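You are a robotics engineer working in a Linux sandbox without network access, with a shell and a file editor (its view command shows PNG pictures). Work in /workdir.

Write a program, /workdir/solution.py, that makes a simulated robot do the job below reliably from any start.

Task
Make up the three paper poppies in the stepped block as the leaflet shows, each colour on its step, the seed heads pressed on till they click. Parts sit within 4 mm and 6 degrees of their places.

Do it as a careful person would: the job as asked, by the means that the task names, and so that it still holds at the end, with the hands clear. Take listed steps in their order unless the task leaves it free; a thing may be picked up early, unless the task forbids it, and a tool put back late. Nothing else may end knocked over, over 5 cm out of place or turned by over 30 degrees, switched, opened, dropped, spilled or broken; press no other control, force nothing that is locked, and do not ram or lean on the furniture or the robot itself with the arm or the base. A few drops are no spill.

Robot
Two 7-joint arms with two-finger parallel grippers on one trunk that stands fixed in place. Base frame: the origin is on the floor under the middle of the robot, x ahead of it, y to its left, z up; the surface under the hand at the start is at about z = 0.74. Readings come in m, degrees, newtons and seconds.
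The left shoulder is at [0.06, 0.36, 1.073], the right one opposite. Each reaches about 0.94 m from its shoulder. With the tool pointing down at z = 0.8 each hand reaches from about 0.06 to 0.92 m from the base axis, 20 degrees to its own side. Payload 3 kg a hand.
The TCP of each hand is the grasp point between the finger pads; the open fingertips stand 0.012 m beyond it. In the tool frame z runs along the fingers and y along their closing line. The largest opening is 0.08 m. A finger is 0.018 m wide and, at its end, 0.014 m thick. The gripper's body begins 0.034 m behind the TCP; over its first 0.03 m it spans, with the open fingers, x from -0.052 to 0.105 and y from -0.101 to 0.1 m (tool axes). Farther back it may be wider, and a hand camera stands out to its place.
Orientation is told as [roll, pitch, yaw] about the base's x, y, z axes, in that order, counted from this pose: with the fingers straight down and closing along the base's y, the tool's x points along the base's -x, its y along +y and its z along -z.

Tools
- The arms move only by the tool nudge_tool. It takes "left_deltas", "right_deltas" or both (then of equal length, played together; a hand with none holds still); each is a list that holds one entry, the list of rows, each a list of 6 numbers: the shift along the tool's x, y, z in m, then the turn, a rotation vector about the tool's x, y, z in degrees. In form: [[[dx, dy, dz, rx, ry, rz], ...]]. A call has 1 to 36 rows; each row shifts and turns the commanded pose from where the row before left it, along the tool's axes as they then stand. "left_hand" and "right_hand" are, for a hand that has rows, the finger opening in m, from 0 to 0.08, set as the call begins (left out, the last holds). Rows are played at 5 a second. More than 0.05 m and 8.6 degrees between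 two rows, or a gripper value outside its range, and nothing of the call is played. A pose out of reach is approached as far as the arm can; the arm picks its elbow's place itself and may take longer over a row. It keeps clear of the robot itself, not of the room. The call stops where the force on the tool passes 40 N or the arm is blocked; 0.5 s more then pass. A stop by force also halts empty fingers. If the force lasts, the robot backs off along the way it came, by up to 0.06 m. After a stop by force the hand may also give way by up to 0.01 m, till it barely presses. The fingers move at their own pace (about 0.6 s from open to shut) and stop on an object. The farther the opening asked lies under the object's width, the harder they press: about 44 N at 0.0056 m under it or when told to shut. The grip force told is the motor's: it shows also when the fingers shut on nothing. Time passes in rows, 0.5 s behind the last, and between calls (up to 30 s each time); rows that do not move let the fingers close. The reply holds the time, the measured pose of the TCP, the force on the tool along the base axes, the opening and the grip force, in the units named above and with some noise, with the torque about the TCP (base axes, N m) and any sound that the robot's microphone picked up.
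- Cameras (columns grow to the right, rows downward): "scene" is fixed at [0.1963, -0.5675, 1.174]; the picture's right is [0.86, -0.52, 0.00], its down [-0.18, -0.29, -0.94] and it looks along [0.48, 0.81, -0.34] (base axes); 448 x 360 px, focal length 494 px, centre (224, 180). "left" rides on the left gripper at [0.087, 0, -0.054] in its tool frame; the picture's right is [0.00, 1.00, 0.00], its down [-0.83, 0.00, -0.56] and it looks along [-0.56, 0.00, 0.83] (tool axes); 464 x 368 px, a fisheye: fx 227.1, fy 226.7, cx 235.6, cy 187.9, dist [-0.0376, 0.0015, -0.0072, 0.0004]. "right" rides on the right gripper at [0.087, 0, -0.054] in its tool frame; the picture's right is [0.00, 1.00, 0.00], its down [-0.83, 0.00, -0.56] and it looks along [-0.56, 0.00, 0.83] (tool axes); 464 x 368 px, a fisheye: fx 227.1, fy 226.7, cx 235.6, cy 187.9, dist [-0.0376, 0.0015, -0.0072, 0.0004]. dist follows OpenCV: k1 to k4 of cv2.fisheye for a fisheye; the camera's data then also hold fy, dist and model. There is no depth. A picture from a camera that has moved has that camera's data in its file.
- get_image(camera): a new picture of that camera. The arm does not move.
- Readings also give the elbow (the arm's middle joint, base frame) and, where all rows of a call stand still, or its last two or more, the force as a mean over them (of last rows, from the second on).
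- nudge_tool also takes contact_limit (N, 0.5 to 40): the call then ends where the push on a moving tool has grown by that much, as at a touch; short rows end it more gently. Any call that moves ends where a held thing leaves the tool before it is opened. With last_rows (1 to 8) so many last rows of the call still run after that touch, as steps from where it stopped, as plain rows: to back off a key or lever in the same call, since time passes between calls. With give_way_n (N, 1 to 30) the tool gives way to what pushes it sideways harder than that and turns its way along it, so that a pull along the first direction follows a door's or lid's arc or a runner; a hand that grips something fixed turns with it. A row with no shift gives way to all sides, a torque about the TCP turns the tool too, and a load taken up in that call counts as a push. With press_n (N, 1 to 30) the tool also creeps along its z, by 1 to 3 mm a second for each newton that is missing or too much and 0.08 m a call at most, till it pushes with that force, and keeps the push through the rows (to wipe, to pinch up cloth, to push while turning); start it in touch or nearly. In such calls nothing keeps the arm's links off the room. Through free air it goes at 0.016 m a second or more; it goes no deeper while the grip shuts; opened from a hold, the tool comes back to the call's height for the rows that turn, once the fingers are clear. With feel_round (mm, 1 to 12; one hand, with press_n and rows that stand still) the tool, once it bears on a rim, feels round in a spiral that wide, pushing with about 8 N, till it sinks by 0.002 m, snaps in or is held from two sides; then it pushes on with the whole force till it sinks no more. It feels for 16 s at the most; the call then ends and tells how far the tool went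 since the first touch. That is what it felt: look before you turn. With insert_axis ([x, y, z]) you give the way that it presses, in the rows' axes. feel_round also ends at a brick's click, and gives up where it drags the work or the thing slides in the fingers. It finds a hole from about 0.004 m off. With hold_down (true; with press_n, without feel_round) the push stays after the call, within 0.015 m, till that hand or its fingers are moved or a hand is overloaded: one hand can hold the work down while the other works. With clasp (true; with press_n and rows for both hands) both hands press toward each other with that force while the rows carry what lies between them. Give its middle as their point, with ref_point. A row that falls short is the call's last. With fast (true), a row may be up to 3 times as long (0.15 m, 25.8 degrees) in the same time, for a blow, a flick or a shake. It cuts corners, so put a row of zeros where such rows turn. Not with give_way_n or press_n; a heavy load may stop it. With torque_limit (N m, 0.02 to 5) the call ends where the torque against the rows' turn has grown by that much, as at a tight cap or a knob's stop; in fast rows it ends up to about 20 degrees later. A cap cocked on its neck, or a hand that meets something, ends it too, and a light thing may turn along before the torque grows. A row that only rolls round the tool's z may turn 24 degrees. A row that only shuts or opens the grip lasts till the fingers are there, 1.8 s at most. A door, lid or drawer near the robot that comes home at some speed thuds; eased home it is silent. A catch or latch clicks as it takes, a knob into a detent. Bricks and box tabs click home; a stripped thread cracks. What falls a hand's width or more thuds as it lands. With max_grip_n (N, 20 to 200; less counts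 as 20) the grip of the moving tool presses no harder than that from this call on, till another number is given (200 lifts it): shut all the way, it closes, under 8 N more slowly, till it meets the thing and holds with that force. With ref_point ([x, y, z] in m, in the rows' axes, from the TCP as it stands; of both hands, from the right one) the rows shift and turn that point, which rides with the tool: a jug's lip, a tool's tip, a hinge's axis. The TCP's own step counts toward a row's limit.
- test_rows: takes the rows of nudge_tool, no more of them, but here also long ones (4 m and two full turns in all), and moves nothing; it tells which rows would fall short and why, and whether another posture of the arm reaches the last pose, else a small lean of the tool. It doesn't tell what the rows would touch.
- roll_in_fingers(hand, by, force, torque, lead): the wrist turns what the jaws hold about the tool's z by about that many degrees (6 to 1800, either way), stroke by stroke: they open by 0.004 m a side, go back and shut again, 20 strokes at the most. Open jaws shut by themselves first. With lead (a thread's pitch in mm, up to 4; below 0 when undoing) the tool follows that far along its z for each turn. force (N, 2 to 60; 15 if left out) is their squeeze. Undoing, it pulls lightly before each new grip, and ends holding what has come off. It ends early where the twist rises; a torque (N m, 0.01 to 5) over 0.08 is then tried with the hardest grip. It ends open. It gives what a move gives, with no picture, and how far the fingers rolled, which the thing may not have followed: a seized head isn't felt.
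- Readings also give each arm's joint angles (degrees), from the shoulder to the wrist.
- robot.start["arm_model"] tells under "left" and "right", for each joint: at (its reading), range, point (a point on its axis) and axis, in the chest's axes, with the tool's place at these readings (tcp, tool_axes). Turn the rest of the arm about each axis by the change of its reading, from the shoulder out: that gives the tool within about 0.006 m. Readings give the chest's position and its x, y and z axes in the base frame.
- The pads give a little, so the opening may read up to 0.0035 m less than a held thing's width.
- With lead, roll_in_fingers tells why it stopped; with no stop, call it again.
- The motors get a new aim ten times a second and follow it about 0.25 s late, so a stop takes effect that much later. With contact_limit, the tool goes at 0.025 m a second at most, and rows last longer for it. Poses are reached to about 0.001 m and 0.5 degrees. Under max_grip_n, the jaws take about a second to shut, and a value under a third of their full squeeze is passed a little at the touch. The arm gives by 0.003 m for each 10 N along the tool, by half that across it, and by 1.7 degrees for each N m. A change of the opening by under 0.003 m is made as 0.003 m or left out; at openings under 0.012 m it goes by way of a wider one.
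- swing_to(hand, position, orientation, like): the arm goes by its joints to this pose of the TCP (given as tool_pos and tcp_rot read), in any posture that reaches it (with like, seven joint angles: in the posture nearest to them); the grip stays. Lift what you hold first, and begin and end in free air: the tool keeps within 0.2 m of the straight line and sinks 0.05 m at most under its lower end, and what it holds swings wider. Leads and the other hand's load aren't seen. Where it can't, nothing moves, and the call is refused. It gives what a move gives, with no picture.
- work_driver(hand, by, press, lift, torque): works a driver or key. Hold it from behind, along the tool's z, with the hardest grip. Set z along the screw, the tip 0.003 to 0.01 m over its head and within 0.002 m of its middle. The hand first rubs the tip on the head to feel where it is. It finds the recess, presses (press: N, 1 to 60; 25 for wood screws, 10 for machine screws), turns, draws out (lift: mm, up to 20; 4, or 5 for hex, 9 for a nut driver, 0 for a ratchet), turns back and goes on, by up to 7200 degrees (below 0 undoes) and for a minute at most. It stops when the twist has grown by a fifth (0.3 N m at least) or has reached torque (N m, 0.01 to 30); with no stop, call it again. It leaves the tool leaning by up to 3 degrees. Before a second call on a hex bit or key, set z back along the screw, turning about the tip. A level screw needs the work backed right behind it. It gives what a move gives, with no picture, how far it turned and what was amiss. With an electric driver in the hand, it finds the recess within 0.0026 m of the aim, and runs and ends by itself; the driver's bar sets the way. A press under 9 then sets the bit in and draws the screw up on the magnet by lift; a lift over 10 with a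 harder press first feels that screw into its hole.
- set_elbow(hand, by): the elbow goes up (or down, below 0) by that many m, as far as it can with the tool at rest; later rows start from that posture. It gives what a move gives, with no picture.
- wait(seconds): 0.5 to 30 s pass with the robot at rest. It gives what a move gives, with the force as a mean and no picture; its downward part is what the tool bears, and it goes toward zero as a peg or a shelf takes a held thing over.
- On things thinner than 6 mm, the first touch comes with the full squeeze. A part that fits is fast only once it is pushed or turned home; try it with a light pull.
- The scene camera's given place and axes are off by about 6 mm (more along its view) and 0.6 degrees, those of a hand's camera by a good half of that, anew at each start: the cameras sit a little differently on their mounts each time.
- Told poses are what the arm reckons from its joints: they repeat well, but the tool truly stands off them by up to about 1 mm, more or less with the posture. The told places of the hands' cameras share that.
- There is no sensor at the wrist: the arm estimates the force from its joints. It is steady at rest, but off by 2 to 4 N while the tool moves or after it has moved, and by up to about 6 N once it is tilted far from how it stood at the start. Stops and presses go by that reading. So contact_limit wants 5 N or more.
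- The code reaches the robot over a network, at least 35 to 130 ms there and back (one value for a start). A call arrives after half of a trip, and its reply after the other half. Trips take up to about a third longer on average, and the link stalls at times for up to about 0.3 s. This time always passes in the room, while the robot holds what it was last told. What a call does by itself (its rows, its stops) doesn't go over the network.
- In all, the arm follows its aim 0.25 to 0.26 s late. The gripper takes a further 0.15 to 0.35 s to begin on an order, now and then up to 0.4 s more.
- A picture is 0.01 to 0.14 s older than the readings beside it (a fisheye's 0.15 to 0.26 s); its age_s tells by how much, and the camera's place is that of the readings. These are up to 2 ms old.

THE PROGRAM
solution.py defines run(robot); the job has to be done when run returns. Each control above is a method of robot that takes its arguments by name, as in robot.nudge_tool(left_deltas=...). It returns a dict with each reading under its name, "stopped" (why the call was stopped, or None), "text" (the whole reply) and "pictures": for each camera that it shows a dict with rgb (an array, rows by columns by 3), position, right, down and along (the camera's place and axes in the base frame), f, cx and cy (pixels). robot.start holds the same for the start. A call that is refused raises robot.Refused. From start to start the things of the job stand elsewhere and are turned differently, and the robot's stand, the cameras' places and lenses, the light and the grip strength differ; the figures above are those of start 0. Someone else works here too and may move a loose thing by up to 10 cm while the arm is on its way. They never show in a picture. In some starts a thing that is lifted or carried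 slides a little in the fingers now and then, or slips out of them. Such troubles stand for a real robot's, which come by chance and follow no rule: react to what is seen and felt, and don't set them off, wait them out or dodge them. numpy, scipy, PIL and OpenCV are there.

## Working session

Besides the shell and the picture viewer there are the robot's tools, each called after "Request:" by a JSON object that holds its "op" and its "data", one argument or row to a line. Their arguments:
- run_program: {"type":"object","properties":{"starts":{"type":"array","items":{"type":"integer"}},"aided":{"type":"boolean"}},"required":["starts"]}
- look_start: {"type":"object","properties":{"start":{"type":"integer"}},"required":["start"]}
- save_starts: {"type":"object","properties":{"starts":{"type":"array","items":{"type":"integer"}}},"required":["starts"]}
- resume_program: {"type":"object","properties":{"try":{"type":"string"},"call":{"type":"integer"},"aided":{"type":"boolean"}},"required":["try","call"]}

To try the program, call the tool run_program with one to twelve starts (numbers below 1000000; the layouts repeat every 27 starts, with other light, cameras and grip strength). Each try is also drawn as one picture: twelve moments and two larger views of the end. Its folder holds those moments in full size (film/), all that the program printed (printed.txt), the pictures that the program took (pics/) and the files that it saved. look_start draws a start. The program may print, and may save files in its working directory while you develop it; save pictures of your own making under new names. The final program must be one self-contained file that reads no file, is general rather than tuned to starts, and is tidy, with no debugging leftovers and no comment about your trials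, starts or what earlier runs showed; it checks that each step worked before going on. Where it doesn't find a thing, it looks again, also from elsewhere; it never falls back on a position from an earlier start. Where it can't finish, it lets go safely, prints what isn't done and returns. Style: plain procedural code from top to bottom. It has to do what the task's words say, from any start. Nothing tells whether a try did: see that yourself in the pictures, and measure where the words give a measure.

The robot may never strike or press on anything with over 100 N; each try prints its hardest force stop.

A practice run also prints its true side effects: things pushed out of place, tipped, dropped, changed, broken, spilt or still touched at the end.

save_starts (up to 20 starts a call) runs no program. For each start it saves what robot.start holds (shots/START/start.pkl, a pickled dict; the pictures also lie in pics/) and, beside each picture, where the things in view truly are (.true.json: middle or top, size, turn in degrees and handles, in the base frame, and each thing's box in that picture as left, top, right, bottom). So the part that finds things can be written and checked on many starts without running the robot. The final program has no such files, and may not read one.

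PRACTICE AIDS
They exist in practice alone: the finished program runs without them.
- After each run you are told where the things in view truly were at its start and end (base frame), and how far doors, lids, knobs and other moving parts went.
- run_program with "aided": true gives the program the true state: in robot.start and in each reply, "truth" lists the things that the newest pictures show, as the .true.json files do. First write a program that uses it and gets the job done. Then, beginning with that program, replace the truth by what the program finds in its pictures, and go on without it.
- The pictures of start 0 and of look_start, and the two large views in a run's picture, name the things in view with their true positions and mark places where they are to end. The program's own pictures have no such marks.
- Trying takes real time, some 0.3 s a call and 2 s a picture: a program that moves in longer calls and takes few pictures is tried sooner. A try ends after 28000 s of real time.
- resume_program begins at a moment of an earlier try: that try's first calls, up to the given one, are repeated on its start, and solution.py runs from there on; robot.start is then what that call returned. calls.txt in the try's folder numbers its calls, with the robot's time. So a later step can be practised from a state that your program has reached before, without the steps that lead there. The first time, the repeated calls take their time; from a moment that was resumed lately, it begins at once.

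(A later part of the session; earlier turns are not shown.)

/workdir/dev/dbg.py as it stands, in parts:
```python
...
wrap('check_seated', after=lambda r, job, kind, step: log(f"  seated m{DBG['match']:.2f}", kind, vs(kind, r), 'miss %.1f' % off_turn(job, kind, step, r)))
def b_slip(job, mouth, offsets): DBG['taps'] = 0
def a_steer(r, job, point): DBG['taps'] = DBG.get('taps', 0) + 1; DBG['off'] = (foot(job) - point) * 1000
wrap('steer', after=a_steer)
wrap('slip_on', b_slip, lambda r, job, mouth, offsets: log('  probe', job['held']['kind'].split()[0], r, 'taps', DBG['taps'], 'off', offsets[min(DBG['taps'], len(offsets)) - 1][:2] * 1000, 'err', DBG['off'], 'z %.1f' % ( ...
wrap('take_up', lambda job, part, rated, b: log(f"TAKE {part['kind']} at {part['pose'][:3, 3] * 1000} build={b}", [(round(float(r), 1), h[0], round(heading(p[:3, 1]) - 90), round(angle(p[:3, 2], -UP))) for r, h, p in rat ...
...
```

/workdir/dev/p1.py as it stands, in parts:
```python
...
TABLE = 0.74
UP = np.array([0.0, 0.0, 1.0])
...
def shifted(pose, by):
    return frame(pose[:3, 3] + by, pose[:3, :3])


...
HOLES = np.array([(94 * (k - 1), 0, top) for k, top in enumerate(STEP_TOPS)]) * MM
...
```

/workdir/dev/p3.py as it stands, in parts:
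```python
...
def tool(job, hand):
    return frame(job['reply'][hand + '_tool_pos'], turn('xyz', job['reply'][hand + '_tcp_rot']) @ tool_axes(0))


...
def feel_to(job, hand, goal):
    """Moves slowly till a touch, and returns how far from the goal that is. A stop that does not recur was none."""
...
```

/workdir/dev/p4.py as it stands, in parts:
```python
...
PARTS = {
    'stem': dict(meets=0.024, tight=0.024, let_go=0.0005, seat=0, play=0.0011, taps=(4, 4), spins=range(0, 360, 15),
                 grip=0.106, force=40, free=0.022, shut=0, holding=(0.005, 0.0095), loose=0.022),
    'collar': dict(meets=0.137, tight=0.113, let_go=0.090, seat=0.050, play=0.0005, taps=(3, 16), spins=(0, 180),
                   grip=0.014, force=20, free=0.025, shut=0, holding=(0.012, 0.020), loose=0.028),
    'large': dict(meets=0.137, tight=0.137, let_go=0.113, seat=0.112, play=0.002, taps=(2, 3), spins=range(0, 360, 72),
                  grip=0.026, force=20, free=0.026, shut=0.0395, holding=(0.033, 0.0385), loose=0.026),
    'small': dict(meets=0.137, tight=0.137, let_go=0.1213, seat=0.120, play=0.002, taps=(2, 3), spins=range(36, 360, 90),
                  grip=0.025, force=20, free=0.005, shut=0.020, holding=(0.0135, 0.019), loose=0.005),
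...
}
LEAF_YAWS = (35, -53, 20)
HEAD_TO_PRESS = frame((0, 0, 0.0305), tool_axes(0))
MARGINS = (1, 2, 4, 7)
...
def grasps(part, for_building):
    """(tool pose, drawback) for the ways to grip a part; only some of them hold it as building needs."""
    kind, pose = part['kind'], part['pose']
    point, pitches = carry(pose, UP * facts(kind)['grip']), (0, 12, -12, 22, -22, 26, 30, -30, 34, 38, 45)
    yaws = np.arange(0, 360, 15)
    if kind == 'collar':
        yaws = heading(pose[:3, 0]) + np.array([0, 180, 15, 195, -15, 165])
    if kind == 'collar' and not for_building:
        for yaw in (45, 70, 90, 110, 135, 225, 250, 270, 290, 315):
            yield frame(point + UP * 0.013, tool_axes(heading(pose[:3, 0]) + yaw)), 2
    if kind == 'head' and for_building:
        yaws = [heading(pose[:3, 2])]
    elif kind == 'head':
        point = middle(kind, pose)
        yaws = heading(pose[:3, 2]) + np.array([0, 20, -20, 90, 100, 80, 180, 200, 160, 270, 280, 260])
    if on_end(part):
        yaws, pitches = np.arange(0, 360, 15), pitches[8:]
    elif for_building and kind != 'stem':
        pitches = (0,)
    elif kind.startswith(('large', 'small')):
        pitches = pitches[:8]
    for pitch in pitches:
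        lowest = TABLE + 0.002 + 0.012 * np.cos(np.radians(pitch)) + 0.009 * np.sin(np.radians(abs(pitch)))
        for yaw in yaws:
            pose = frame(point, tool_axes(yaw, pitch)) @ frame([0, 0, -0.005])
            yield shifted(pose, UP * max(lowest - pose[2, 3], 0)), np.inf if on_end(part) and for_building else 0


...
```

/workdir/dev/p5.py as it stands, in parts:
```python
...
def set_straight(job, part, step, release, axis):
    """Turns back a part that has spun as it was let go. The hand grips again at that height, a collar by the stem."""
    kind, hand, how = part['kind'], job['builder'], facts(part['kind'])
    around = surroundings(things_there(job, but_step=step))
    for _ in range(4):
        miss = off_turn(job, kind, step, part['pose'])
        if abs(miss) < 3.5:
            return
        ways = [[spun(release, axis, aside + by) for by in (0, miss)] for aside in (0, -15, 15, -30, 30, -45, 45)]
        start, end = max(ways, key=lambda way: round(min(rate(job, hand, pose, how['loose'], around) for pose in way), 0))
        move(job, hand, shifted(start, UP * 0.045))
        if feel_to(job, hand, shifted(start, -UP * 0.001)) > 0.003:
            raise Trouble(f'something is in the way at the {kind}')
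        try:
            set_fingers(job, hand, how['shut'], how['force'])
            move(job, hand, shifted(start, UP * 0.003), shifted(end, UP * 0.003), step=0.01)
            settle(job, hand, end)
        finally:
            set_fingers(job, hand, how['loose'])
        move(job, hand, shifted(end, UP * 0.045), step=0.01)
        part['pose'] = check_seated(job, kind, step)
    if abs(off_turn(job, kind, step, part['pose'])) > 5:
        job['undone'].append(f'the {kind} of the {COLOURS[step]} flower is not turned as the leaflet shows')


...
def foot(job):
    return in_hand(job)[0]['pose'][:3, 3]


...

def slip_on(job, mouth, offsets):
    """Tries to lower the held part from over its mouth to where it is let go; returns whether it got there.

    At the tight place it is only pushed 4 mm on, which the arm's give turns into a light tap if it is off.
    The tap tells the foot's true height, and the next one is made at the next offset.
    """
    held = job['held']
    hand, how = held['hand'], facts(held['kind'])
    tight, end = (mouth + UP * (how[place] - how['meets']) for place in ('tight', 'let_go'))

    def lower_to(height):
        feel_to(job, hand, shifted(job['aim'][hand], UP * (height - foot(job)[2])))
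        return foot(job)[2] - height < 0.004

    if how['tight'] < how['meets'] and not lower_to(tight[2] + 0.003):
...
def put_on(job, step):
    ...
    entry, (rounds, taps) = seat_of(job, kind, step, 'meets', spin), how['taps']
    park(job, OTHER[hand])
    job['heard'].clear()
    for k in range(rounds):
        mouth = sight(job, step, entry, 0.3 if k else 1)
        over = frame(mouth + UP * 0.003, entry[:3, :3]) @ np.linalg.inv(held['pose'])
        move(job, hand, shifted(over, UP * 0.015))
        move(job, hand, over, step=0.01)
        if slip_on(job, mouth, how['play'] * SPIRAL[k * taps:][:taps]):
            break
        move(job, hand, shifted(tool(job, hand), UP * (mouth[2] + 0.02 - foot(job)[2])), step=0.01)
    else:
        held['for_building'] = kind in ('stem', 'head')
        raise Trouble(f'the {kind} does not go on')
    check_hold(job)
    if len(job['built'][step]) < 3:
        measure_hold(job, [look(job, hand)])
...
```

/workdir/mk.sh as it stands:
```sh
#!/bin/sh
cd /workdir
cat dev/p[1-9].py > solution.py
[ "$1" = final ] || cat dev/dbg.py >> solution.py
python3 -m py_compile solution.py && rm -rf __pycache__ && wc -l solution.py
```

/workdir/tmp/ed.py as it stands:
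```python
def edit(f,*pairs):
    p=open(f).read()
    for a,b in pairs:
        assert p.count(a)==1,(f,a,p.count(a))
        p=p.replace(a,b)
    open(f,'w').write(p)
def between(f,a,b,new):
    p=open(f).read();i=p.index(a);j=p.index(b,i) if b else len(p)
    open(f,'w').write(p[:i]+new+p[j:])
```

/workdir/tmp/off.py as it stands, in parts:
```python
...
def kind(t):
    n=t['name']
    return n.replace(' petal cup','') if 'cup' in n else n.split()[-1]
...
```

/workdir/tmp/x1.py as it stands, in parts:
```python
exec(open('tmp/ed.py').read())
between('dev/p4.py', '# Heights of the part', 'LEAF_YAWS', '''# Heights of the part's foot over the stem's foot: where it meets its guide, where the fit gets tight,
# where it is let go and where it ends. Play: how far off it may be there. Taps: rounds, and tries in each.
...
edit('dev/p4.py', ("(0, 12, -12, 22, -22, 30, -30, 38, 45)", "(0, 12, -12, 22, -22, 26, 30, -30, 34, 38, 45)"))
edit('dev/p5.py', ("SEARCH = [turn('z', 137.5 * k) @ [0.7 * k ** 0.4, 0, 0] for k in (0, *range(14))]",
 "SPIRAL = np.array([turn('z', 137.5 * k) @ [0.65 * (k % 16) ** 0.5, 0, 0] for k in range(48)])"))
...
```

```bash
cd /workdir && python3 - <<'E'
exec(open('tmp/ed.py').read())
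edit('dev/p4.py',("let_go=0.1213,","let_go=0.1212,"))
edit('dev/p5.py',
("def slip_on(job, mouth, offsets):","def slip_on(job, step, mouth, offsets):"),
("""    The tap tells the foot's true height, and the next one is made at the next offset.
""","""    The tap tells the foot's true height, and the next one is made at the next offset.
    A cup must hang free when it is let go, or it spins what it bears on: so its rise from the table counts too.
"""),
("""
    def lower_to(height):
        feel_to(job, hand, shifted(job['aim'][hand], UP * (height - foot(job)[2])))
""","""    rise = HOLES[step, 2] - PARTS['stem']['meets'] + how['let_go']
    lowest = held['taken_at'][2, 3] + rise if held['kind'].startswith(CUPS) else TABLE

    def lower_to(height):
        drop = min(foot(job)[2] - height, tool(job, hand)[2, 3] - lowest)
        feel_to(job, hand, shifted(job['aim'][hand], -UP * drop))
"""),
("slip_on(job, mouth, how['play']","slip_on(job, step, mouth, how['play']"),
("shifted(start, -UP * 0.001))","shifted(start, -UP * 0.0013))"),
("if abs(miss) < 3.5:","if abs(miss) < 3.2:"))
edit('dev/p4.py',("    elif kind.startswith(('large', 'small')):","    elif kind.startswith(CUPS):"),
("LEAF_YAWS = (35, -53, 20)\n","CUPS = ('large', 'small')\nLEAF_YAWS = (35, -53, 20)\n"))
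edit('dev/dbg.py',("def b_slip(job, mouth, offsets)","def b_slip(job, step, mouth, offsets)"),("lambda r, job, mouth, offsets:","lambda r, job, step, mouth, offsets:"))
E
./mk.sh; cat runs/043_*/log.txt | grep -E '^  seated' | python3 -c "
import sys,re,numpy as np
R={};M={}
for l in sys.stdin:
    m=re.match(r'  seated m([\d.]+) (\w+).*yaw (-?\d+)/(-?[\d.]+)',l);k=m.group(2);per={'collar':180,'large':72,'small':90}.get(k)
    M.setdefault(k,[]).append(float(m.group(1)))
    if per: R.setdefault(k,[]).append((float(m.group(3))-float(m.group(4))+per/2)%per-per/2)
for k in R: print(k,np.percentile(R[k],[0,10,50,90,100]))
for k in M: print(k,'match',np.percentile(M[k],[0,10,50]))
"
```

```text
1427 solution.py
collar [-1. -1.  0.  0.  1.]
large [-2. -1.  0.  0.  1.]
small [-1.  0.  1.  2.  3.]
stem match [0.92  0.927 0.94 ]
collar match [0.67 0.69 0.71]
large match [0.83  0.875 0.92 ]
small match [0.78 0.83 0.87]
head match [0.64  0.677 0.72 ]
```

Request:
{"op": "run_program", "data": {
  "starts": [82,83,87,89,90,91,92,96,97,98,99,44],
  "aided": true
}}

```text
start 82: the program ran to its end; ended at 909 s after 601 calls; force stops 0; side effects: none; picture: runs/044_start82/film.png
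truly, at the start (base frame, m): stepped block middle [0.621, 0.311, 0.767], turned -87.0 degrees; poppy stem middle [0.799, 0.007, 0.814], turned -83.0 degrees; leaf collar middle [0.729, 0.297, 0.751], turned -134.0 degrees; large orange petal cup middle [0.647, -0.074, 0.754], turned -10.0 degrees; small orange petal cup middle [0.765, 0.39, 0.753], turned -70.0 degrees; poppy stem middle [0.806, -0.045, 0.814], turned -83.0 degrees; leaf collar middle [0.746, 0.099, 0.751], turned 95.0 degrees; large yellow petal cup middle [0.436, 0.522, 0.754], turned -127.0 degrees; small yellow petal cup middle [0.448, 0.225, 0.753], turned 1.0 degrees; poppy stem middle [0.812, -0.096, 0.814], turned -83.0 degrees; leaf collar middle [0.473, 0.104, 0.751], turned 80.0 degrees; large pink petal cup middle [0.744, 0.507, 0.754], turned -19.0 degrees; small pink petal cup middle [0.791, 0.2, 0.753], turned -174.0 degrees; seed head middle [0.647, 0.093, 0.749], turned 93.0 degrees; seed head middle [0.55, 0.04, 0.749], turned -90.0 degrees; seed head middle [0.393, 0.159, 0.749], turned -152.0 degrees
truly, at the end (base frame, m): stepped block middle [0.621, 0.311, 0.767], turned -87.0 degrees; poppy stem middle [0.627, 0.217, 0.814], turned -80.0 degrees; leaf collar middle [0.621, 0.311, 0.819], turned 40.0 degrees; large orange petal cup middle [0.616, 0.404, 0.896], turned 57.0 degrees; small orange petal cup middle [0.616, 0.405, 0.903], turned 38.0 degrees; poppy stem middle [0.621, 0.311, 0.826], turned -80.0 degrees; leaf collar middle [0.616, 0.404, 0.831], turned 128.0 degrees; large yellow petal cup middle [0.621, 0.311, 0.884], turned -158.0 degrees; small yellow petal cup middle [0.621, 0.311, 0.891], turned 37.0 degrees; poppy stem middle [0.616, 0.405, 0.838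], turned -66.0 degrees; leaf collar middle [0.627, 0.217, 0.807], turned 113.0 degrees; large pink petal cup middle [0.627, 0.217, 0.872], turned -160.0 degrees; small pink petal cup middle [0.626, 0.217, 0.879], turned 126.0 degrees; seed head middle [0.627, 0.217, 0.89], turned -57.0 degrees; seed head middle [0.616, 0.404, 0.914], turned -35.0 degrees; seed head middle [0.621, 0.311, 0.902], turned -42.0 degrees
The three poppies are made up.
cpu 28 pics 129 calls 434

start 83: the program ran to its end; ended at 944 s after 607 calls; force stops 0; side effects: none; picture: runs/044_start83/film.png
truly, at the start (base frame, m): stepped block middle [0.642, 0.259, 0.767], turned -98.0 degrees; poppy stem middle [0.772, 0.055, 0.814], turned -97.0 degrees; leaf collar middle [0.473, 0.33, 0.751], turned 64.0 degrees; large orange petal cup middle [0.664, -0.001, 0.754], turned -1.0 degrees; small orange petal cup middle [0.747, 0.267, 0.753], turned 95.0 degrees; poppy stem middle [0.766, 0.004, 0.814], turned -97.0 degrees; leaf collar middle [0.457, 0.089, 0.751], turned -24.0 degrees; large yellow petal cup middle [0.567, 0.503, 0.754], turned 25.0 degrees; small yellow petal cup middle [0.567, 0.061, 0.753], turned 162.0 degrees; poppy stem middle [0.759, -0.048, 0.814], turned -97.0 degrees; leaf collar middle [0.677, -0.11, 0.751], turned -3.0 degrees; large pink petal cup middle [0.727, 0.484, 0.754], turned -142.0 degrees; small pink petal cup middle [0.741, 0.18, 0.753], turned -93.0 degrees; seed head middle [0.81, -0.12, 0.749], turned 21.0 degrees; seed head middle [0.457, -0.045, 0.749], turned 69.0 degrees; seed head middle [0.654, 0.074, 0.749], turned 44.0 degrees
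truly, at the end (base frame, m): stepped block middle [0.642, 0.259, 0.767], turned -98.0 degrees; poppy stem middle [0.629, 0.166, 0.814], turned -44.0 degrees; leaf collar middle [0.629, 0.166, 0.807], turned 101.0 degrees; large orange petal cup middle [0.655, 0.353, 0.896], turned 46.0 degrees; small orange petal cup middle [0.655, 0.353, 0.903], turned 27.0 degrees; poppy stem middle [0.642, 0.259, 0.826], turned -76.0 degrees; leaf collar middle [0.642, 0.259, 0.819], turned 29.0 degrees; large yellow petal cup middle [0.642, 0.259, 0.884], turned -27.0 degrees; small yellow petal cup middle [0.642, 0.26, 0.891], turned 118.0 degrees; poppy stem middle [0.655, 0.353, 0.838], turned -106.0 degrees; leaf collar middle [0.655, 0.353, 0.831], turned -63.0 degrees; large pink petal cup middle [0.629, 0.166, 0.872], turned 42.0 degrees; small pink petal cup middle [0.629, 0.166, 0.879], turned -150.0 degrees; seed head middle [0.642, 0.259, 0.902], turned -43.0 degrees; seed head middle [0.629, 0.166, 0.89], turned -68.0 degrees; seed head middle [0.655, 0.353, 0.914], turned -62.0 degrees
The three poppies are made up.
cpu 31 pics 133 calls 437

start 87: the program ran to its end; ended at 967 s after 638 calls; force stops 0; side effects: none; picture: runs/044_start87/film.png
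truly, at the start (base frame, m): stepped block middle [0.681, 0.224, 0.767], turned -91.0 degrees; poppy stem middle [0.803, 0.057, 0.814], turned -103.0 degrees; leaf collar middle [0.523, 0.334, 0.751], turned 26.0 degrees; large orange petal cup middle [0.497, -0.082, 0.754], turned -92.0 degrees; small orange petal cup middle [0.803, 0.43, 0.753], turned 122.0 degrees; poppy stem middle [0.792, 0.006, 0.814], turned -103.0 degrees; leaf collar middle [0.503, 0.241, 0.751], turned 80.0 degrees; large yellow petal cup middle [0.44, 0.486, 0.754], turned -157.0 degrees; small yellow petal cup middle [0.782, 0.151, 0.753], turned -79.0 degrees; poppy stem middle [0.781, -0.045, 0.814], turned -103.0 degrees; leaf collar middle [0.463, 0.076, 0.751], turned -99.0 degrees; large pink petal cup middle [0.687, 0.478, 0.754], turned -28.0 degrees; small pink petal cup middle [0.656, 0.034, 0.753], turned 11.0 degrees; seed head middle [0.554, 0.125, 0.749], turned 138.0 degrees; seed head middle [0.442, 0.159, 0.749], turned 89.0 degrees; seed head middle [0.877, -0.052, 0.749], turned 9.0 degrees
truly, at the end (base frame, m): stepped block middle [0.681, 0.224, 0.767], turned -91.0 degrees; poppy stem middle [0.68, 0.13, 0.814], turned -89.0 degrees; leaf collar middle [0.682, 0.318, 0.831], turned -55.0 degrees; large orange petal cup middle [0.682, 0.318, 0.896], turned -19.0 degrees; small orange petal cup middle [0.682, 0.318, 0.903], turned 33.0 degrees; poppy stem middle [0.681, 0.224, 0.826], turned -88.0 degrees; leaf collar middle [0.68, 0.13, 0.807], turned 109.0 degrees; large yellow petal cup middle [0.68, 0.224, 0.884], turned -161.0 degrees; small yellow petal cup middle [0.68, 0.224, 0.891], turned -146.0 degrees; poppy stem middle [0.682, 0.318, 0.838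], turned -104.0 degrees; leaf collar middle [0.681, 0.223, 0.819], turned -144.0 degrees; large pink petal cup middle [0.68, 0.13, 0.872], turned -93.0 degrees; small pink petal cup middle [0.68, 0.13, 0.879], turned 36.0 degrees; seed head middle [0.681, 0.224, 0.902], turned -51.0 degrees; seed head middle [0.68, 0.13, 0.89], turned -61.0 degrees; seed head middle [0.682, 0.318, 0.914], turned -20.0 degrees
The three poppies are made up.
cpu 32 pics 136 calls 456

start 89: the program ran to its end; ended at 952 s after 626 calls; force stops 0; side effects: none; picture: runs/044_start89/film.png
truly, at the start (base frame, m): stepped block middle [0.727, 0.308, 0.767], turned -88.0 degrees; poppy stem middle [0.82, 0.062, 0.814], turned -79.0 degrees; leaf collar middle [0.539, 0.381, 0.751], turned -18.0 degrees; large orange petal cup middle [0.51, 0.208, 0.754], turned 105.0 degrees; small orange petal cup middle [0.601, 0.641, 0.753], turned 5.0 degrees; poppy stem middle [0.83, 0.011, 0.814], turned -79.0 degrees; leaf collar middle [0.831, 0.174, 0.751], turned -148.0 degrees; large yellow petal cup middle [0.506, 0.484, 0.754], turned -59.0 degrees; small yellow petal cup middle [0.731, -0.07, 0.753], turned 79.0 degrees; poppy stem middle [0.84, -0.04, 0.814], turned -79.0 degrees; leaf collar middle [0.572, 0.07, 0.751], turned 131.0 degrees; large pink petal cup middle [0.686, 0.534, 0.754], turned -84.0 degrees; small pink petal cup middle [0.814, 0.498, 0.753], turned -81.0 degrees; seed head middle [0.606, 0.313, 0.749], turned -60.0 degrees; seed head middle [0.61, -0.012, 0.749], turned -59.0 degrees; seed head middle [0.618, 0.228, 0.749], turned 27.0 degrees
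truly, at the end (base frame, m): stepped block middle [0.727, 0.308, 0.767], turned -88.0 degrees; poppy stem middle [0.729, 0.214, 0.814], turned -77.0 degrees; leaf collar middle [0.73, 0.214, 0.807], turned -68.0 degrees; large orange petal cup middle [0.723, 0.402, 0.896], turned 129.0 degrees; small orange petal cup middle [0.723, 0.402, 0.903], turned -54.0 degrees; poppy stem middle [0.727, 0.308, 0.826], turned -74.0 degrees; leaf collar middle [0.723, 0.402, 0.831], turned -53.0 degrees; large yellow petal cup middle [0.726, 0.308, 0.884], turned -88.0 degrees; small yellow petal cup middle [0.726, 0.308, 0.891], turned 127.0 degrees; poppy stem middle [0.723, 0.402, 0.838], turned -63.0 degrees; leaf collar middle [0.727, 0.308, 0.819], turned 38.0 degrees; large pink petal cup middle [0.729, 0.214, 0.872], turned -87.0 degrees; small pink petal cup middle [0.729, 0.214, 0.879], turned 38.0 degrees; seed head middle [0.729, 0.214, 0.89], turned -53.0 degrees; seed head middle [0.723, 0.402, 0.914], turned -51.0 degrees; seed head middle [0.727, 0.308, 0.902], turned -65.0 degrees
The three poppies are made up.
cpu 28 pics 133 calls 448

start 90: the program ran to its end; ended at 1069 s after 766 calls; force stops 0; side effects: none; picture: runs/044_start90/film.png
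truly, at the start (base frame, m): stepped block middle [0.67, 0.309, 0.767], turned -91.0 degrees; poppy stem middle [0.762, 0.022, 0.814], turned -74.0 degrees; leaf collar middle [0.547, 0.265, 0.751], turned -93.0 degrees; large orange petal cup middle [0.552, 0.026, 0.754], turned -175.0 degrees; small orange petal cup middle [0.466, 0.345, 0.753], turned -102.0 degrees; poppy stem middle [0.776, -0.028, 0.814], turned -74.0 degrees; leaf collar middle [0.817, 0.184, 0.751], turned 113.0 degrees; large yellow petal cup middle [0.539, 0.497, 0.754], turned 17.0 degrees; small yellow petal cup middle [0.534, 0.142, 0.753], turned 81.0 degrees; poppy stem middle [0.79, -0.078, 0.814], turned -74.0 degrees; leaf collar middle [0.455, -0.097, 0.751], turned -9.0 degrees; large pink petal cup middle [0.784, 0.44, 0.754], turned -144.0 degrees; small pink petal cup middle [0.786, 0.293, 0.753], turned 29.0 degrees; seed head middle [0.591, 0.235, 0.749], turned -21.0 degrees; seed head middle [0.448, 0.188, 0.749], turned 139.0 degrees; seed head middle [0.434, 0.269, 0.749], turned -16.0 degrees
truly, at the end (base frame, m): stepped block middle [0.67, 0.309, 0.767], turned -91.0 degrees; poppy stem middle [0.669, 0.215, 0.814], turned -61.0 degrees; leaf collar middle [0.669, 0.214, 0.807], turned -69.0 degrees; large orange petal cup middle [0.671, 0.402, 0.896], turned -162.0 degrees; small orange petal cup middle [0.671, 0.402, 0.903], turned -54.0 degrees; poppy stem middle [0.67, 0.309, 0.826], turned -59.0 degrees; leaf collar middle [0.67, 0.309, 0.819], turned 37.0 degrees; large yellow petal cup middle [0.67, 0.309, 0.884], turned -18.0 degrees; small yellow petal cup middle [0.67, 0.309, 0.891], turned 126.0 degrees; poppy stem middle [0.671, 0.403, 0.838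], turned -44.0 degrees; leaf collar middle [0.671, 0.402, 0.831], turned -54.0 degrees; large pink petal cup middle [0.669, 0.215, 0.872], turned -163.0 degrees; small pink petal cup middle [0.669, 0.215, 0.879], turned 38.0 degrees; seed head middle [0.671, 0.403, 0.914], turned -55.0 degrees; seed head middle [0.67, 0.309, 0.902], turned -46.0 degrees; seed head middle [0.669, 0.215, 0.89], turned -71.0 degrees
The three poppies are made up.
cpu 32 pics 139 calls 580

start 91: the program ran to its end; ended at 1014 s after 681 calls; force stops 0; side effects: none; picture: runs/044_start91/film.png
truly, at the start (base frame, m): stepped block middle [0.693, 0.251, 0.767], turned -91.0 degrees; poppy stem middle [0.775, 0.138, 0.814], turned -89.0 degrees; leaf collar middle [0.541, 0.487, 0.751], turned -63.0 degrees; large orange petal cup middle [0.453, 0.06, 0.754], turned 98.0 degrees; small orange petal cup middle [0.589, 0.261, 0.753], turned 177.0 degrees; poppy stem middle [0.776, 0.086, 0.814], turned -89.0 degrees; leaf collar middle [0.503, 0.317, 0.751], turned 91.0 degrees; large yellow petal cup middle [0.398, 0.558, 0.754], turned 105.0 degrees; small yellow petal cup middle [0.789, 0.247, 0.753], turned -48.0 degrees; poppy stem middle [0.776, 0.034, 0.814], turned -89.0 degrees; leaf collar middle [0.555, 0.054, 0.751], turned -102.0 degrees; large pink petal cup middle [0.769, 0.542, 0.754], turned -108.0 degrees; small pink petal cup middle [0.81, 0.408, 0.753], turned 78.0 degrees; seed head middle [0.848, 0.094, 0.749], turned -117.0 degrees; seed head middle [0.614, 0.064, 0.749], turned 109.0 degrees; seed head middle [0.643, 0.472, 0.749], turned 75.0 degrees
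truly, at the end (base frame, m): stepped block middle [0.693, 0.251, 0.767], turned -91.0 degrees; poppy stem middle [0.691, 0.157, 0.814], turned -91.0 degrees; leaf collar middle [0.692, 0.251, 0.819], turned -144.0 degrees; large orange petal cup middle [0.694, 0.345, 0.896], turned 126.0 degrees; small orange petal cup middle [0.694, 0.345, 0.903], turned 124.0 degrees; poppy stem middle [0.692, 0.251, 0.826], turned -75.0 degrees; leaf collar middle [0.69, 0.158, 0.807], turned 108.0 degrees; large yellow petal cup middle [0.693, 0.252, 0.884], turned 57.0 degrees; small yellow petal cup middle [0.692, 0.251, 0.891], turned -54.0 degrees; poppy stem middle [0.695, 0.345, 0.838], turned -90.0 degrees; leaf collar middle [0.695, 0.345, 0.831], turned -57.0 degrees; large pink petal cup middle [0.691, 0.157, 0.872], turned -91.0 degrees; small pink petal cup middle [0.691, 0.157, 0.879], turned 34.0 degrees; seed head middle [0.691, 0.157, 0.89], turned -72.0 degrees; seed head middle [0.692, 0.251, 0.902], turned -57.0 degrees; seed head middle [0.695, 0.345, 0.914], turned -37.0 degrees
head: the head is not seen in the other hand
head: the head is not seen in the other hand
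The three poppies are made up.
cpu 33 pics 145 calls 486

start 92: the program ran to its end; ended at 811 s after 541 calls; force stops 0; side effects: none; picture: runs/044_start92/film.png
truly, at the start (base frame, m): stepped block middle [0.687, 0.257, 0.767], turned -76.0 degrees; poppy stem middle [0.808, 0.017, 0.814], turned -89.0 degrees; leaf collar middle [0.419, 0.289, 0.751], turned -85.0 degrees; large orange petal cup middle [0.468, -0.008, 0.754], turned -124.0 degrees; small orange petal cup middle [0.718, 0.505, 0.753], turned 115.0 degrees; poppy stem middle [0.808, -0.035, 0.814], turned -89.0 degrees; leaf collar middle [0.539, 0.24, 0.751], turned -107.0 degrees; large yellow petal cup middle [0.547, 0.626, 0.754], turned -2.0 degrees; small yellow petal cup middle [0.708, -0.083, 0.753], turned -129.0 degrees; poppy stem middle [0.809, -0.087, 0.814], turned -89.0 degrees; leaf collar middle [0.412, 0.164, 0.751], turned -16.0 degrees; large pink petal cup middle [0.541, 0.363, 0.754], turned -177.0 degrees; small pink petal cup middle [0.812, 0.451, 0.753], turned -103.0 degrees; seed head middle [0.601, -0.083, 0.749], turned 74.0 degrees; seed head middle [0.565, 0.071, 0.749], turned 126.0 degrees; seed head middle [0.707, 0.037, 0.749], turned 87.0 degrees
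truly, at the end (base frame, m): stepped block middle [0.687, 0.257, 0.767], turned -76.0 degrees; poppy stem middle [0.71, 0.165, 0.814], turned -90.0 degrees; leaf collar middle [0.71, 0.166, 0.807], turned -56.0 degrees; large orange petal cup middle [0.664, 0.349, 0.896], turned -76.0 degrees; small orange petal cup middle [0.664, 0.348, 0.903], turned 46.0 degrees; poppy stem middle [0.687, 0.257, 0.826], turned -76.0 degrees; leaf collar middle [0.664, 0.348, 0.831], turned -42.0 degrees; large yellow petal cup middle [0.687, 0.256, 0.884], turned -3.0 degrees; small yellow petal cup middle [0.687, 0.257, 0.891], turned -132.0 degrees; poppy stem middle [0.664, 0.348, 0.838], turned -36.0 degrees; leaf collar middle [0.687, 0.257, 0.819], turned -129.0 degrees; large pink petal cup middle [0.71, 0.166, 0.872], turned 140.0 degrees; small pink petal cup middle [0.71, 0.166, 0.879], turned -129.0 degrees; seed head middle [0.664, 0.348, 0.914], turned -68.0 degrees; seed head middle [0.71, 0.165, 0.89], turned -60.0 degrees; seed head middle [0.687, 0.257, 0.902], turned -76.0 degrees
The three poppies are made up.
cpu 25 pics 121 calls 385

start 96: the program ran to its end; ended at 927 s after 614 calls; force stops 0; side effects: none; picture: runs/044_start96/film.png
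truly, at the start (base frame, m): stepped block middle [0.405, 0.386, 0.767], turned -89.0 degrees; poppy stem middle [0.814, 0.233, 0.814], turned -91.0 degrees; leaf collar middle [0.548, 0.38, 0.751], turned -73.0 degrees; large orange petal cup middle [0.546, 0.257, 0.754], turned 27.0 degrees; small orange petal cup middle [0.665, 0.527, 0.753], turned 117.0 degrees; poppy stem middle [0.813, 0.181, 0.814], turned -91.0 degrees; leaf collar middle [0.687, 0.216, 0.751], turned 17.0 degrees; large yellow petal cup middle [0.555, 0.585, 0.754], turned -8.0 degrees; small yellow petal cup middle [0.782, 0.002, 0.753], turned 11.0 degrees; poppy stem middle [0.811, 0.129, 0.814], turned -91.0 degrees; leaf collar middle [0.682, 0.008, 0.751], turned -84.0 degrees; large pink petal cup middle [0.79, 0.569, 0.754], turned 2.0 degrees; small pink petal cup middle [0.751, 0.469, 0.753], turned -7.0 degrees; seed head middle [0.754, 0.105, 0.749], turned -71.0 degrees; seed head middle [0.739, 0.338, 0.749], turned -68.0 degrees; seed head middle [0.654, 0.394, 0.749], turned -153.0 degrees
truly, at the end (base frame, m): stepped block middle [0.405, 0.386, 0.767], turned -89.0 degrees; leaf collar middle [0.406, 0.292, 0.807], turned -69.0 degrees; large orange petal cup middle [0.404, 0.48, 0.896], turned 55.0 degrees; small orange petal cup middle [0.403, 0.48, 0.903], turned 126.0 degrees; poppy stem middle [0.405, 0.386, 0.826], turned -16.0 degrees; leaf collar middle [0.403, 0.481, 0.831], turned -53.0 degrees; large yellow petal cup middle [0.404, 0.386, 0.884], turned -18.0 degrees; small yellow petal cup middle [0.404, 0.386, 0.891], turned 35.0 degrees; leaf collar middle [0.404, 0.386, 0.819], turned 37.0 degrees; large pink petal cup middle [0.405, 0.293,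 0.872], turned -163.0 degrees; small pink petal cup middle [0.406, 0.293, 0.879], turned -53.0 degrees; seed head middle [0.404, 0.48, 0.914], turned -20.0 degrees; seed head middle [0.406, 0.292, 0.89], turned -54.0 degrees; seed head middle [0.405, 0.386, 0.902], turned -33.0 degrees; lantern base middle [0.645, -0.38, 0.755], turned -90.0 degrees
The three poppies are made up.
cpu 30 pics 134 calls 440

start 97: the program ran to its end; ended at 1157 s after 764 calls; force stops 0; side effects: none; picture: runs/044_start97/film.png
truly, at the start (base frame, m): stepped block middle [0.686, 0.207, 0.767], turned -91.0 degrees; poppy stem middle [0.814, 0.045, 0.814], turned -96.0 degrees; leaf collar middle [0.452, 0.299, 0.751], turned -72.0 degrees; large orange petal cup middle [0.685, -0.071, 0.754], turned 39.0 degrees; small orange petal cup middle [0.81, 0.432, 0.753], turned -40.0 degrees; poppy stem middle [0.808, -0.007, 0.814], turned -96.0 degrees; leaf collar middle [0.503, 0.511, 0.751], turned -88.0 degrees; large yellow petal cup middle [0.585, 0.488, 0.754], turned 10.0 degrees; small yellow petal cup middle [0.774, 0.217, 0.753], turned 172.0 degrees; poppy stem middle [0.803, -0.058, 0.814], turned -96.0 degrees; leaf collar middle [0.473, 0.215, 0.751], turned -12.0 degrees; large pink petal cup middle [0.707, 0.436, 0.754], turned -4.0 degrees; small pink petal cup middle [0.789, 0.326, 0.753], turned 177.0 degrees; seed head middle [0.55, 0.398, 0.749], turned -50.0 degrees; seed head middle [0.554, 0.218, 0.749], turned 92.0 degrees; seed head middle [0.55, 0.06, 0.749], turned -123.0 degrees
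truly, at the end (base frame, m): stepped block middle [0.686, 0.207, 0.767], turned -91.0 degrees; poppy stem middle [0.684, 0.113, 0.814], turned -82.0 degrees; leaf collar middle [0.685, 0.114, 0.807], turned -71.0 degrees; large orange petal cup middle [0.687, 0.302, 0.896], turned 52.0 degrees; small orange petal cup middle [0.687, 0.302, 0.903], turned -54.0 degrees; poppy stem middle [0.686, 0.208, 0.826], turned -83.0 degrees; leaf collar middle [0.687, 0.302, 0.831], turned -57.0 degrees; large yellow petal cup middle [0.686, 0.207, 0.884], turned -20.0 degrees; small yellow petal cup middle [0.686, 0.207, 0.891], turned 126.0 degrees; poppy stem middle [0.687, 0.301, 0.838], turned -80.0 degrees; leaf collar middle [0.686, 0.207, 0.819], turned -145.0 degrees; large pink petal cup middle [0.684, 0.113, 0.872], turned -19.0 degrees; small pink petal cup middle [0.684, 0.114, 0.879], turned 124.0 degrees; seed head middle [0.686, 0.208, 0.902], turned -51.0 degrees; seed head middle [0.684, 0.113, 0.89], turned -48.0 degrees; seed head middle [0.687, 0.302, 0.914], turned 64.0 degrees
head: the right hand did not get there: stopped in row 22 (right hand): the held thing left the tool; the commanded pose is now the measured one
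The three poppies are made up.
cpu 40 pics 177 calls 534

start 98: the program ran to its end; ended at 1008 s after 664 calls; force stops 0; side effects: none; picture: runs/044_start98/film.png
truly, at the start (base frame, m): stepped block middle [0.682, 0.313, 0.767], turned -87.0 degrees; poppy stem middle [0.801, 0.124, 0.814], turned -89.0 degrees; leaf collar middle [0.472, 0.454, 0.751], turned 18.0 degrees; large orange petal cup middle [0.569, 0.133, 0.754], turned -6.0 degrees; small orange petal cup middle [0.795, 0.45, 0.753], turned -62.0 degrees; poppy stem middle [0.802, 0.072, 0.814], turned -89.0 degrees; leaf collar middle [0.44, 0.07, 0.751], turned -75.0 degrees; large yellow petal cup middle [0.41, 0.325, 0.754], turned -127.0 degrees; small yellow petal cup middle [0.58, 0.237, 0.753], turned 180.0 degrees; poppy stem middle [0.802, 0.02, 0.814], turned -89.0 degrees; leaf collar middle [0.711, 0.055, 0.751], turned 100.0 degrees; large pink petal cup middle [0.636, 0.525, 0.754], turned 9.0 degrees; small pink petal cup middle [0.783, 0.309, 0.753], turned 94.0 degrees; seed head middle [0.614, -0.038, 0.749], turned -99.0 degrees; seed head middle [0.642, 0.05, 0.749], turned 180.0 degrees; seed head middle [0.74, -0.08, 0.749], turned 155.0 degrees
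truly, at the end (base frame, m): stepped block middle [0.682, 0.313, 0.767], turned -87.0 degrees; poppy stem middle [0.687, 0.219, 0.814], turned -42.0 degrees; leaf collar middle [0.683, 0.313, 0.819], turned -140.0 degrees; large orange petal cup middle [0.677, 0.407, 0.896], turned 57.0 degrees; small orange petal cup middle [0.677, 0.407, 0.903], turned -52.0 degrees; poppy stem middle [0.682, 0.313, 0.826], turned -57.0 degrees; leaf collar middle [0.687, 0.219, 0.807], turned -68.0 degrees; large yellow petal cup middle [0.682, 0.313, 0.884], turned -158.0 degrees; small yellow petal cup middle [0.682, 0.313, 0.891], turned 128.0 degrees; poppy stem middle [0.677, 0.407, 0.838], turned -86.0 degrees; leaf collar middle [0.677, 0.406, 0.831], turned 127.0 degrees; large pink petal cup middle [0.688, 0.219, 0.872], turned 58.0 degrees; small pink petal cup middle [0.688, 0.219, 0.879], turned 38.0 degrees; seed head middle [0.677, 0.407, 0.914], turned -18.0 degrees; seed head middle [0.682, 0.313, 0.902], turned -58.0 degrees; seed head middle [0.687, 0.219, 0.89], turned -68.0 degrees
stem: the small pink is not where it was
The three poppies are made up.
cpu 39 pics 147 calls 460

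start 99: the program ran to its end; ended at 1172 s after 779 calls; force stops 0; side effects: none; picture: runs/044_start99/film.png
truly, at the start (base frame, m): stepped block middle [0.665, 0.25, 0.767], turned -90.0 degrees; poppy stem middle [0.713, 0.054, 0.814], turned -96.0 degrees; leaf collar middle [0.771, 0.344, 0.751], turned 116.0 degrees; large orange petal cup middle [0.516, 0.108, 0.754], turned 116.0 degrees; small orange petal cup middle [0.792, 0.455, 0.753], turned -60.0 degrees; poppy stem middle [0.707, 0.002, 0.814], turned -96.0 degrees; leaf collar middle [0.451, 0.359, 0.751], turned 48.0 degrees; large yellow petal cup middle [0.528, 0.59, 0.754], turned 85.0 degrees; small yellow petal cup middle [0.799, 0.155, 0.753], turned -136.0 degrees; poppy stem middle [0.701, -0.049, 0.814], turned -96.0 degrees; leaf collar middle [0.536, 0.478, 0.751], turned 25.0 degrees; large pink petal cup middle [0.666, 0.47, 0.754], turned -7.0 degrees; small pink petal cup middle [0.818, 0.247, 0.753], turned -87.0 degrees; seed head middle [0.574, 0.219, 0.749], turned -73.0 degrees; seed head middle [0.539, 0.294, 0.749], turned 41.0 degrees; seed head middle [0.568, 0.013, 0.749], turned -40.0 degrees
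truly, at the end (base frame, m): stepped block middle [0.665, 0.25, 0.767], turned -90.0 degrees; poppy stem middle [0.665, 0.156, 0.814], turned -80.0 degrees; leaf collar middle [0.665, 0.156, 0.807], turned 109.0 degrees; large orange petal cup middle [0.665, 0.345, 0.896], turned 125.0 degrees; small orange petal cup middle [0.665, 0.344, 0.903], turned -54.0 degrees; poppy stem middle [0.665, 0.25, 0.826], turned -79.0 degrees; leaf collar middle [0.666, 0.345, 0.831], turned 125.0 degrees; large yellow petal cup middle [0.665, 0.251, 0.884], turned 54.0 degrees; small yellow petal cup middle [0.664, 0.251, 0.891], turned 127.0 degrees; poppy stem middle [0.665, 0.344, 0.838], turned -66.0 degrees; leaf collar middle [0.664, 0.25, 0.819], turned -144.0 degrees; large pink petal cup middle [0.665, 0.157, 0.872], turned -18.0 degrees; small pink petal cup middle [0.665, 0.157, 0.879], turned -143.0 degrees; seed head middle [0.665, 0.156, 0.89], turned -48.0 degrees; seed head middle [0.665, 0.25, 0.902], turned -48.0 degrees; seed head middle [0.665, 0.344, 0.914], turned -92.0 degrees
head: the left hand did not get there: stopped in row 7 (left hand): the held thing left the tool; the commanded pose is now the measured one
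head: the left hand did not get there: stopped in row 6 (left hand): the held thing left the tool; the commanded pose is now the measured one
The three poppies are made up.
cpu 38 pics 171 calls 545

start 44: the program ran to its end; ended at 985 s after 663 calls; force stops 0; side effects: none; picture: runs/044_start44/film.png
truly, at the start (base frame, m): stepped block middle [0.683, 0.312, 0.767], turned -87.0 degrees; poppy stem middle [0.801, 0.123, 0.814], turned -89.0 degrees; leaf collar middle [0.472, 0.453, 0.751], turned 17.0 degrees; large orange petal cup middle [0.569, 0.133, 0.754], turned -6.0 degrees; small orange petal cup middle [0.795, 0.449, 0.753], turned -62.0 degrees; poppy stem middle [0.802, 0.071, 0.814], turned -89.0 degrees; leaf collar middle [0.44, 0.07, 0.751], turned -75.0 degrees; large yellow petal cup middle [0.41, 0.325, 0.754], turned -127.0 degrees; small yellow petal cup middle [0.58, 0.237, 0.753], turned 180.0 degrees; poppy stem middle [0.802, 0.019, 0.814], turned -89.0 degrees; leaf collar middle [0.711, 0.055, 0.751], turned 100.0 degrees; large pink petal cup middle [0.636, 0.525, 0.754], turned 9.0 degrees; small pink petal cup middle [0.783, 0.309, 0.753], turned 94.0 degrees; seed head middle [0.614, -0.038, 0.749], turned -99.0 degrees; seed head middle [0.642, 0.05, 0.749], turned 180.0 degrees; seed head middle [0.74, -0.081, 0.749], turned 155.0 degrees
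truly, at the end (base frame, m): stepped block middle [0.683, 0.312, 0.767], turned -87.0 degrees; poppy stem middle [0.687, 0.218, 0.814], turned -41.0 degrees; leaf collar middle [0.682, 0.313, 0.819], turned -141.0 degrees; large orange petal cup middle [0.678, 0.407, 0.896], turned 58.0 degrees; small orange petal cup middle [0.678, 0.407, 0.903], turned -54.0 degrees; poppy stem middle [0.683, 0.313, 0.826], turned -57.0 degrees; leaf collar middle [0.687, 0.218, 0.807], turned -69.0 degrees; large yellow petal cup middle [0.683, 0.313, 0.884], turned -158.0 degrees; small yellow petal cup middle [0.683, 0.313, 0.891], turned 130.0 degrees; poppy stem middle [0.678, 0.407, 0.838], turned -87.0 degrees; leaf collar middle [0.677, 0.407, 0.831], turned 128.0 degrees; large pink petal cup middle [0.687, 0.219, 0.872], turned 56.0 degrees; small pink petal cup middle [0.688, 0.219, 0.879], turned 39.0 degrees; seed head middle [0.678, 0.407, 0.914], turned -47.0 degrees; seed head middle [0.683, 0.313, 0.902], turned -42.0 degrees; seed head middle [0.687, 0.218, 0.89], turned -48.0 degrees
The three poppies are made up.
cpu 31 pics 135 calls 479
```

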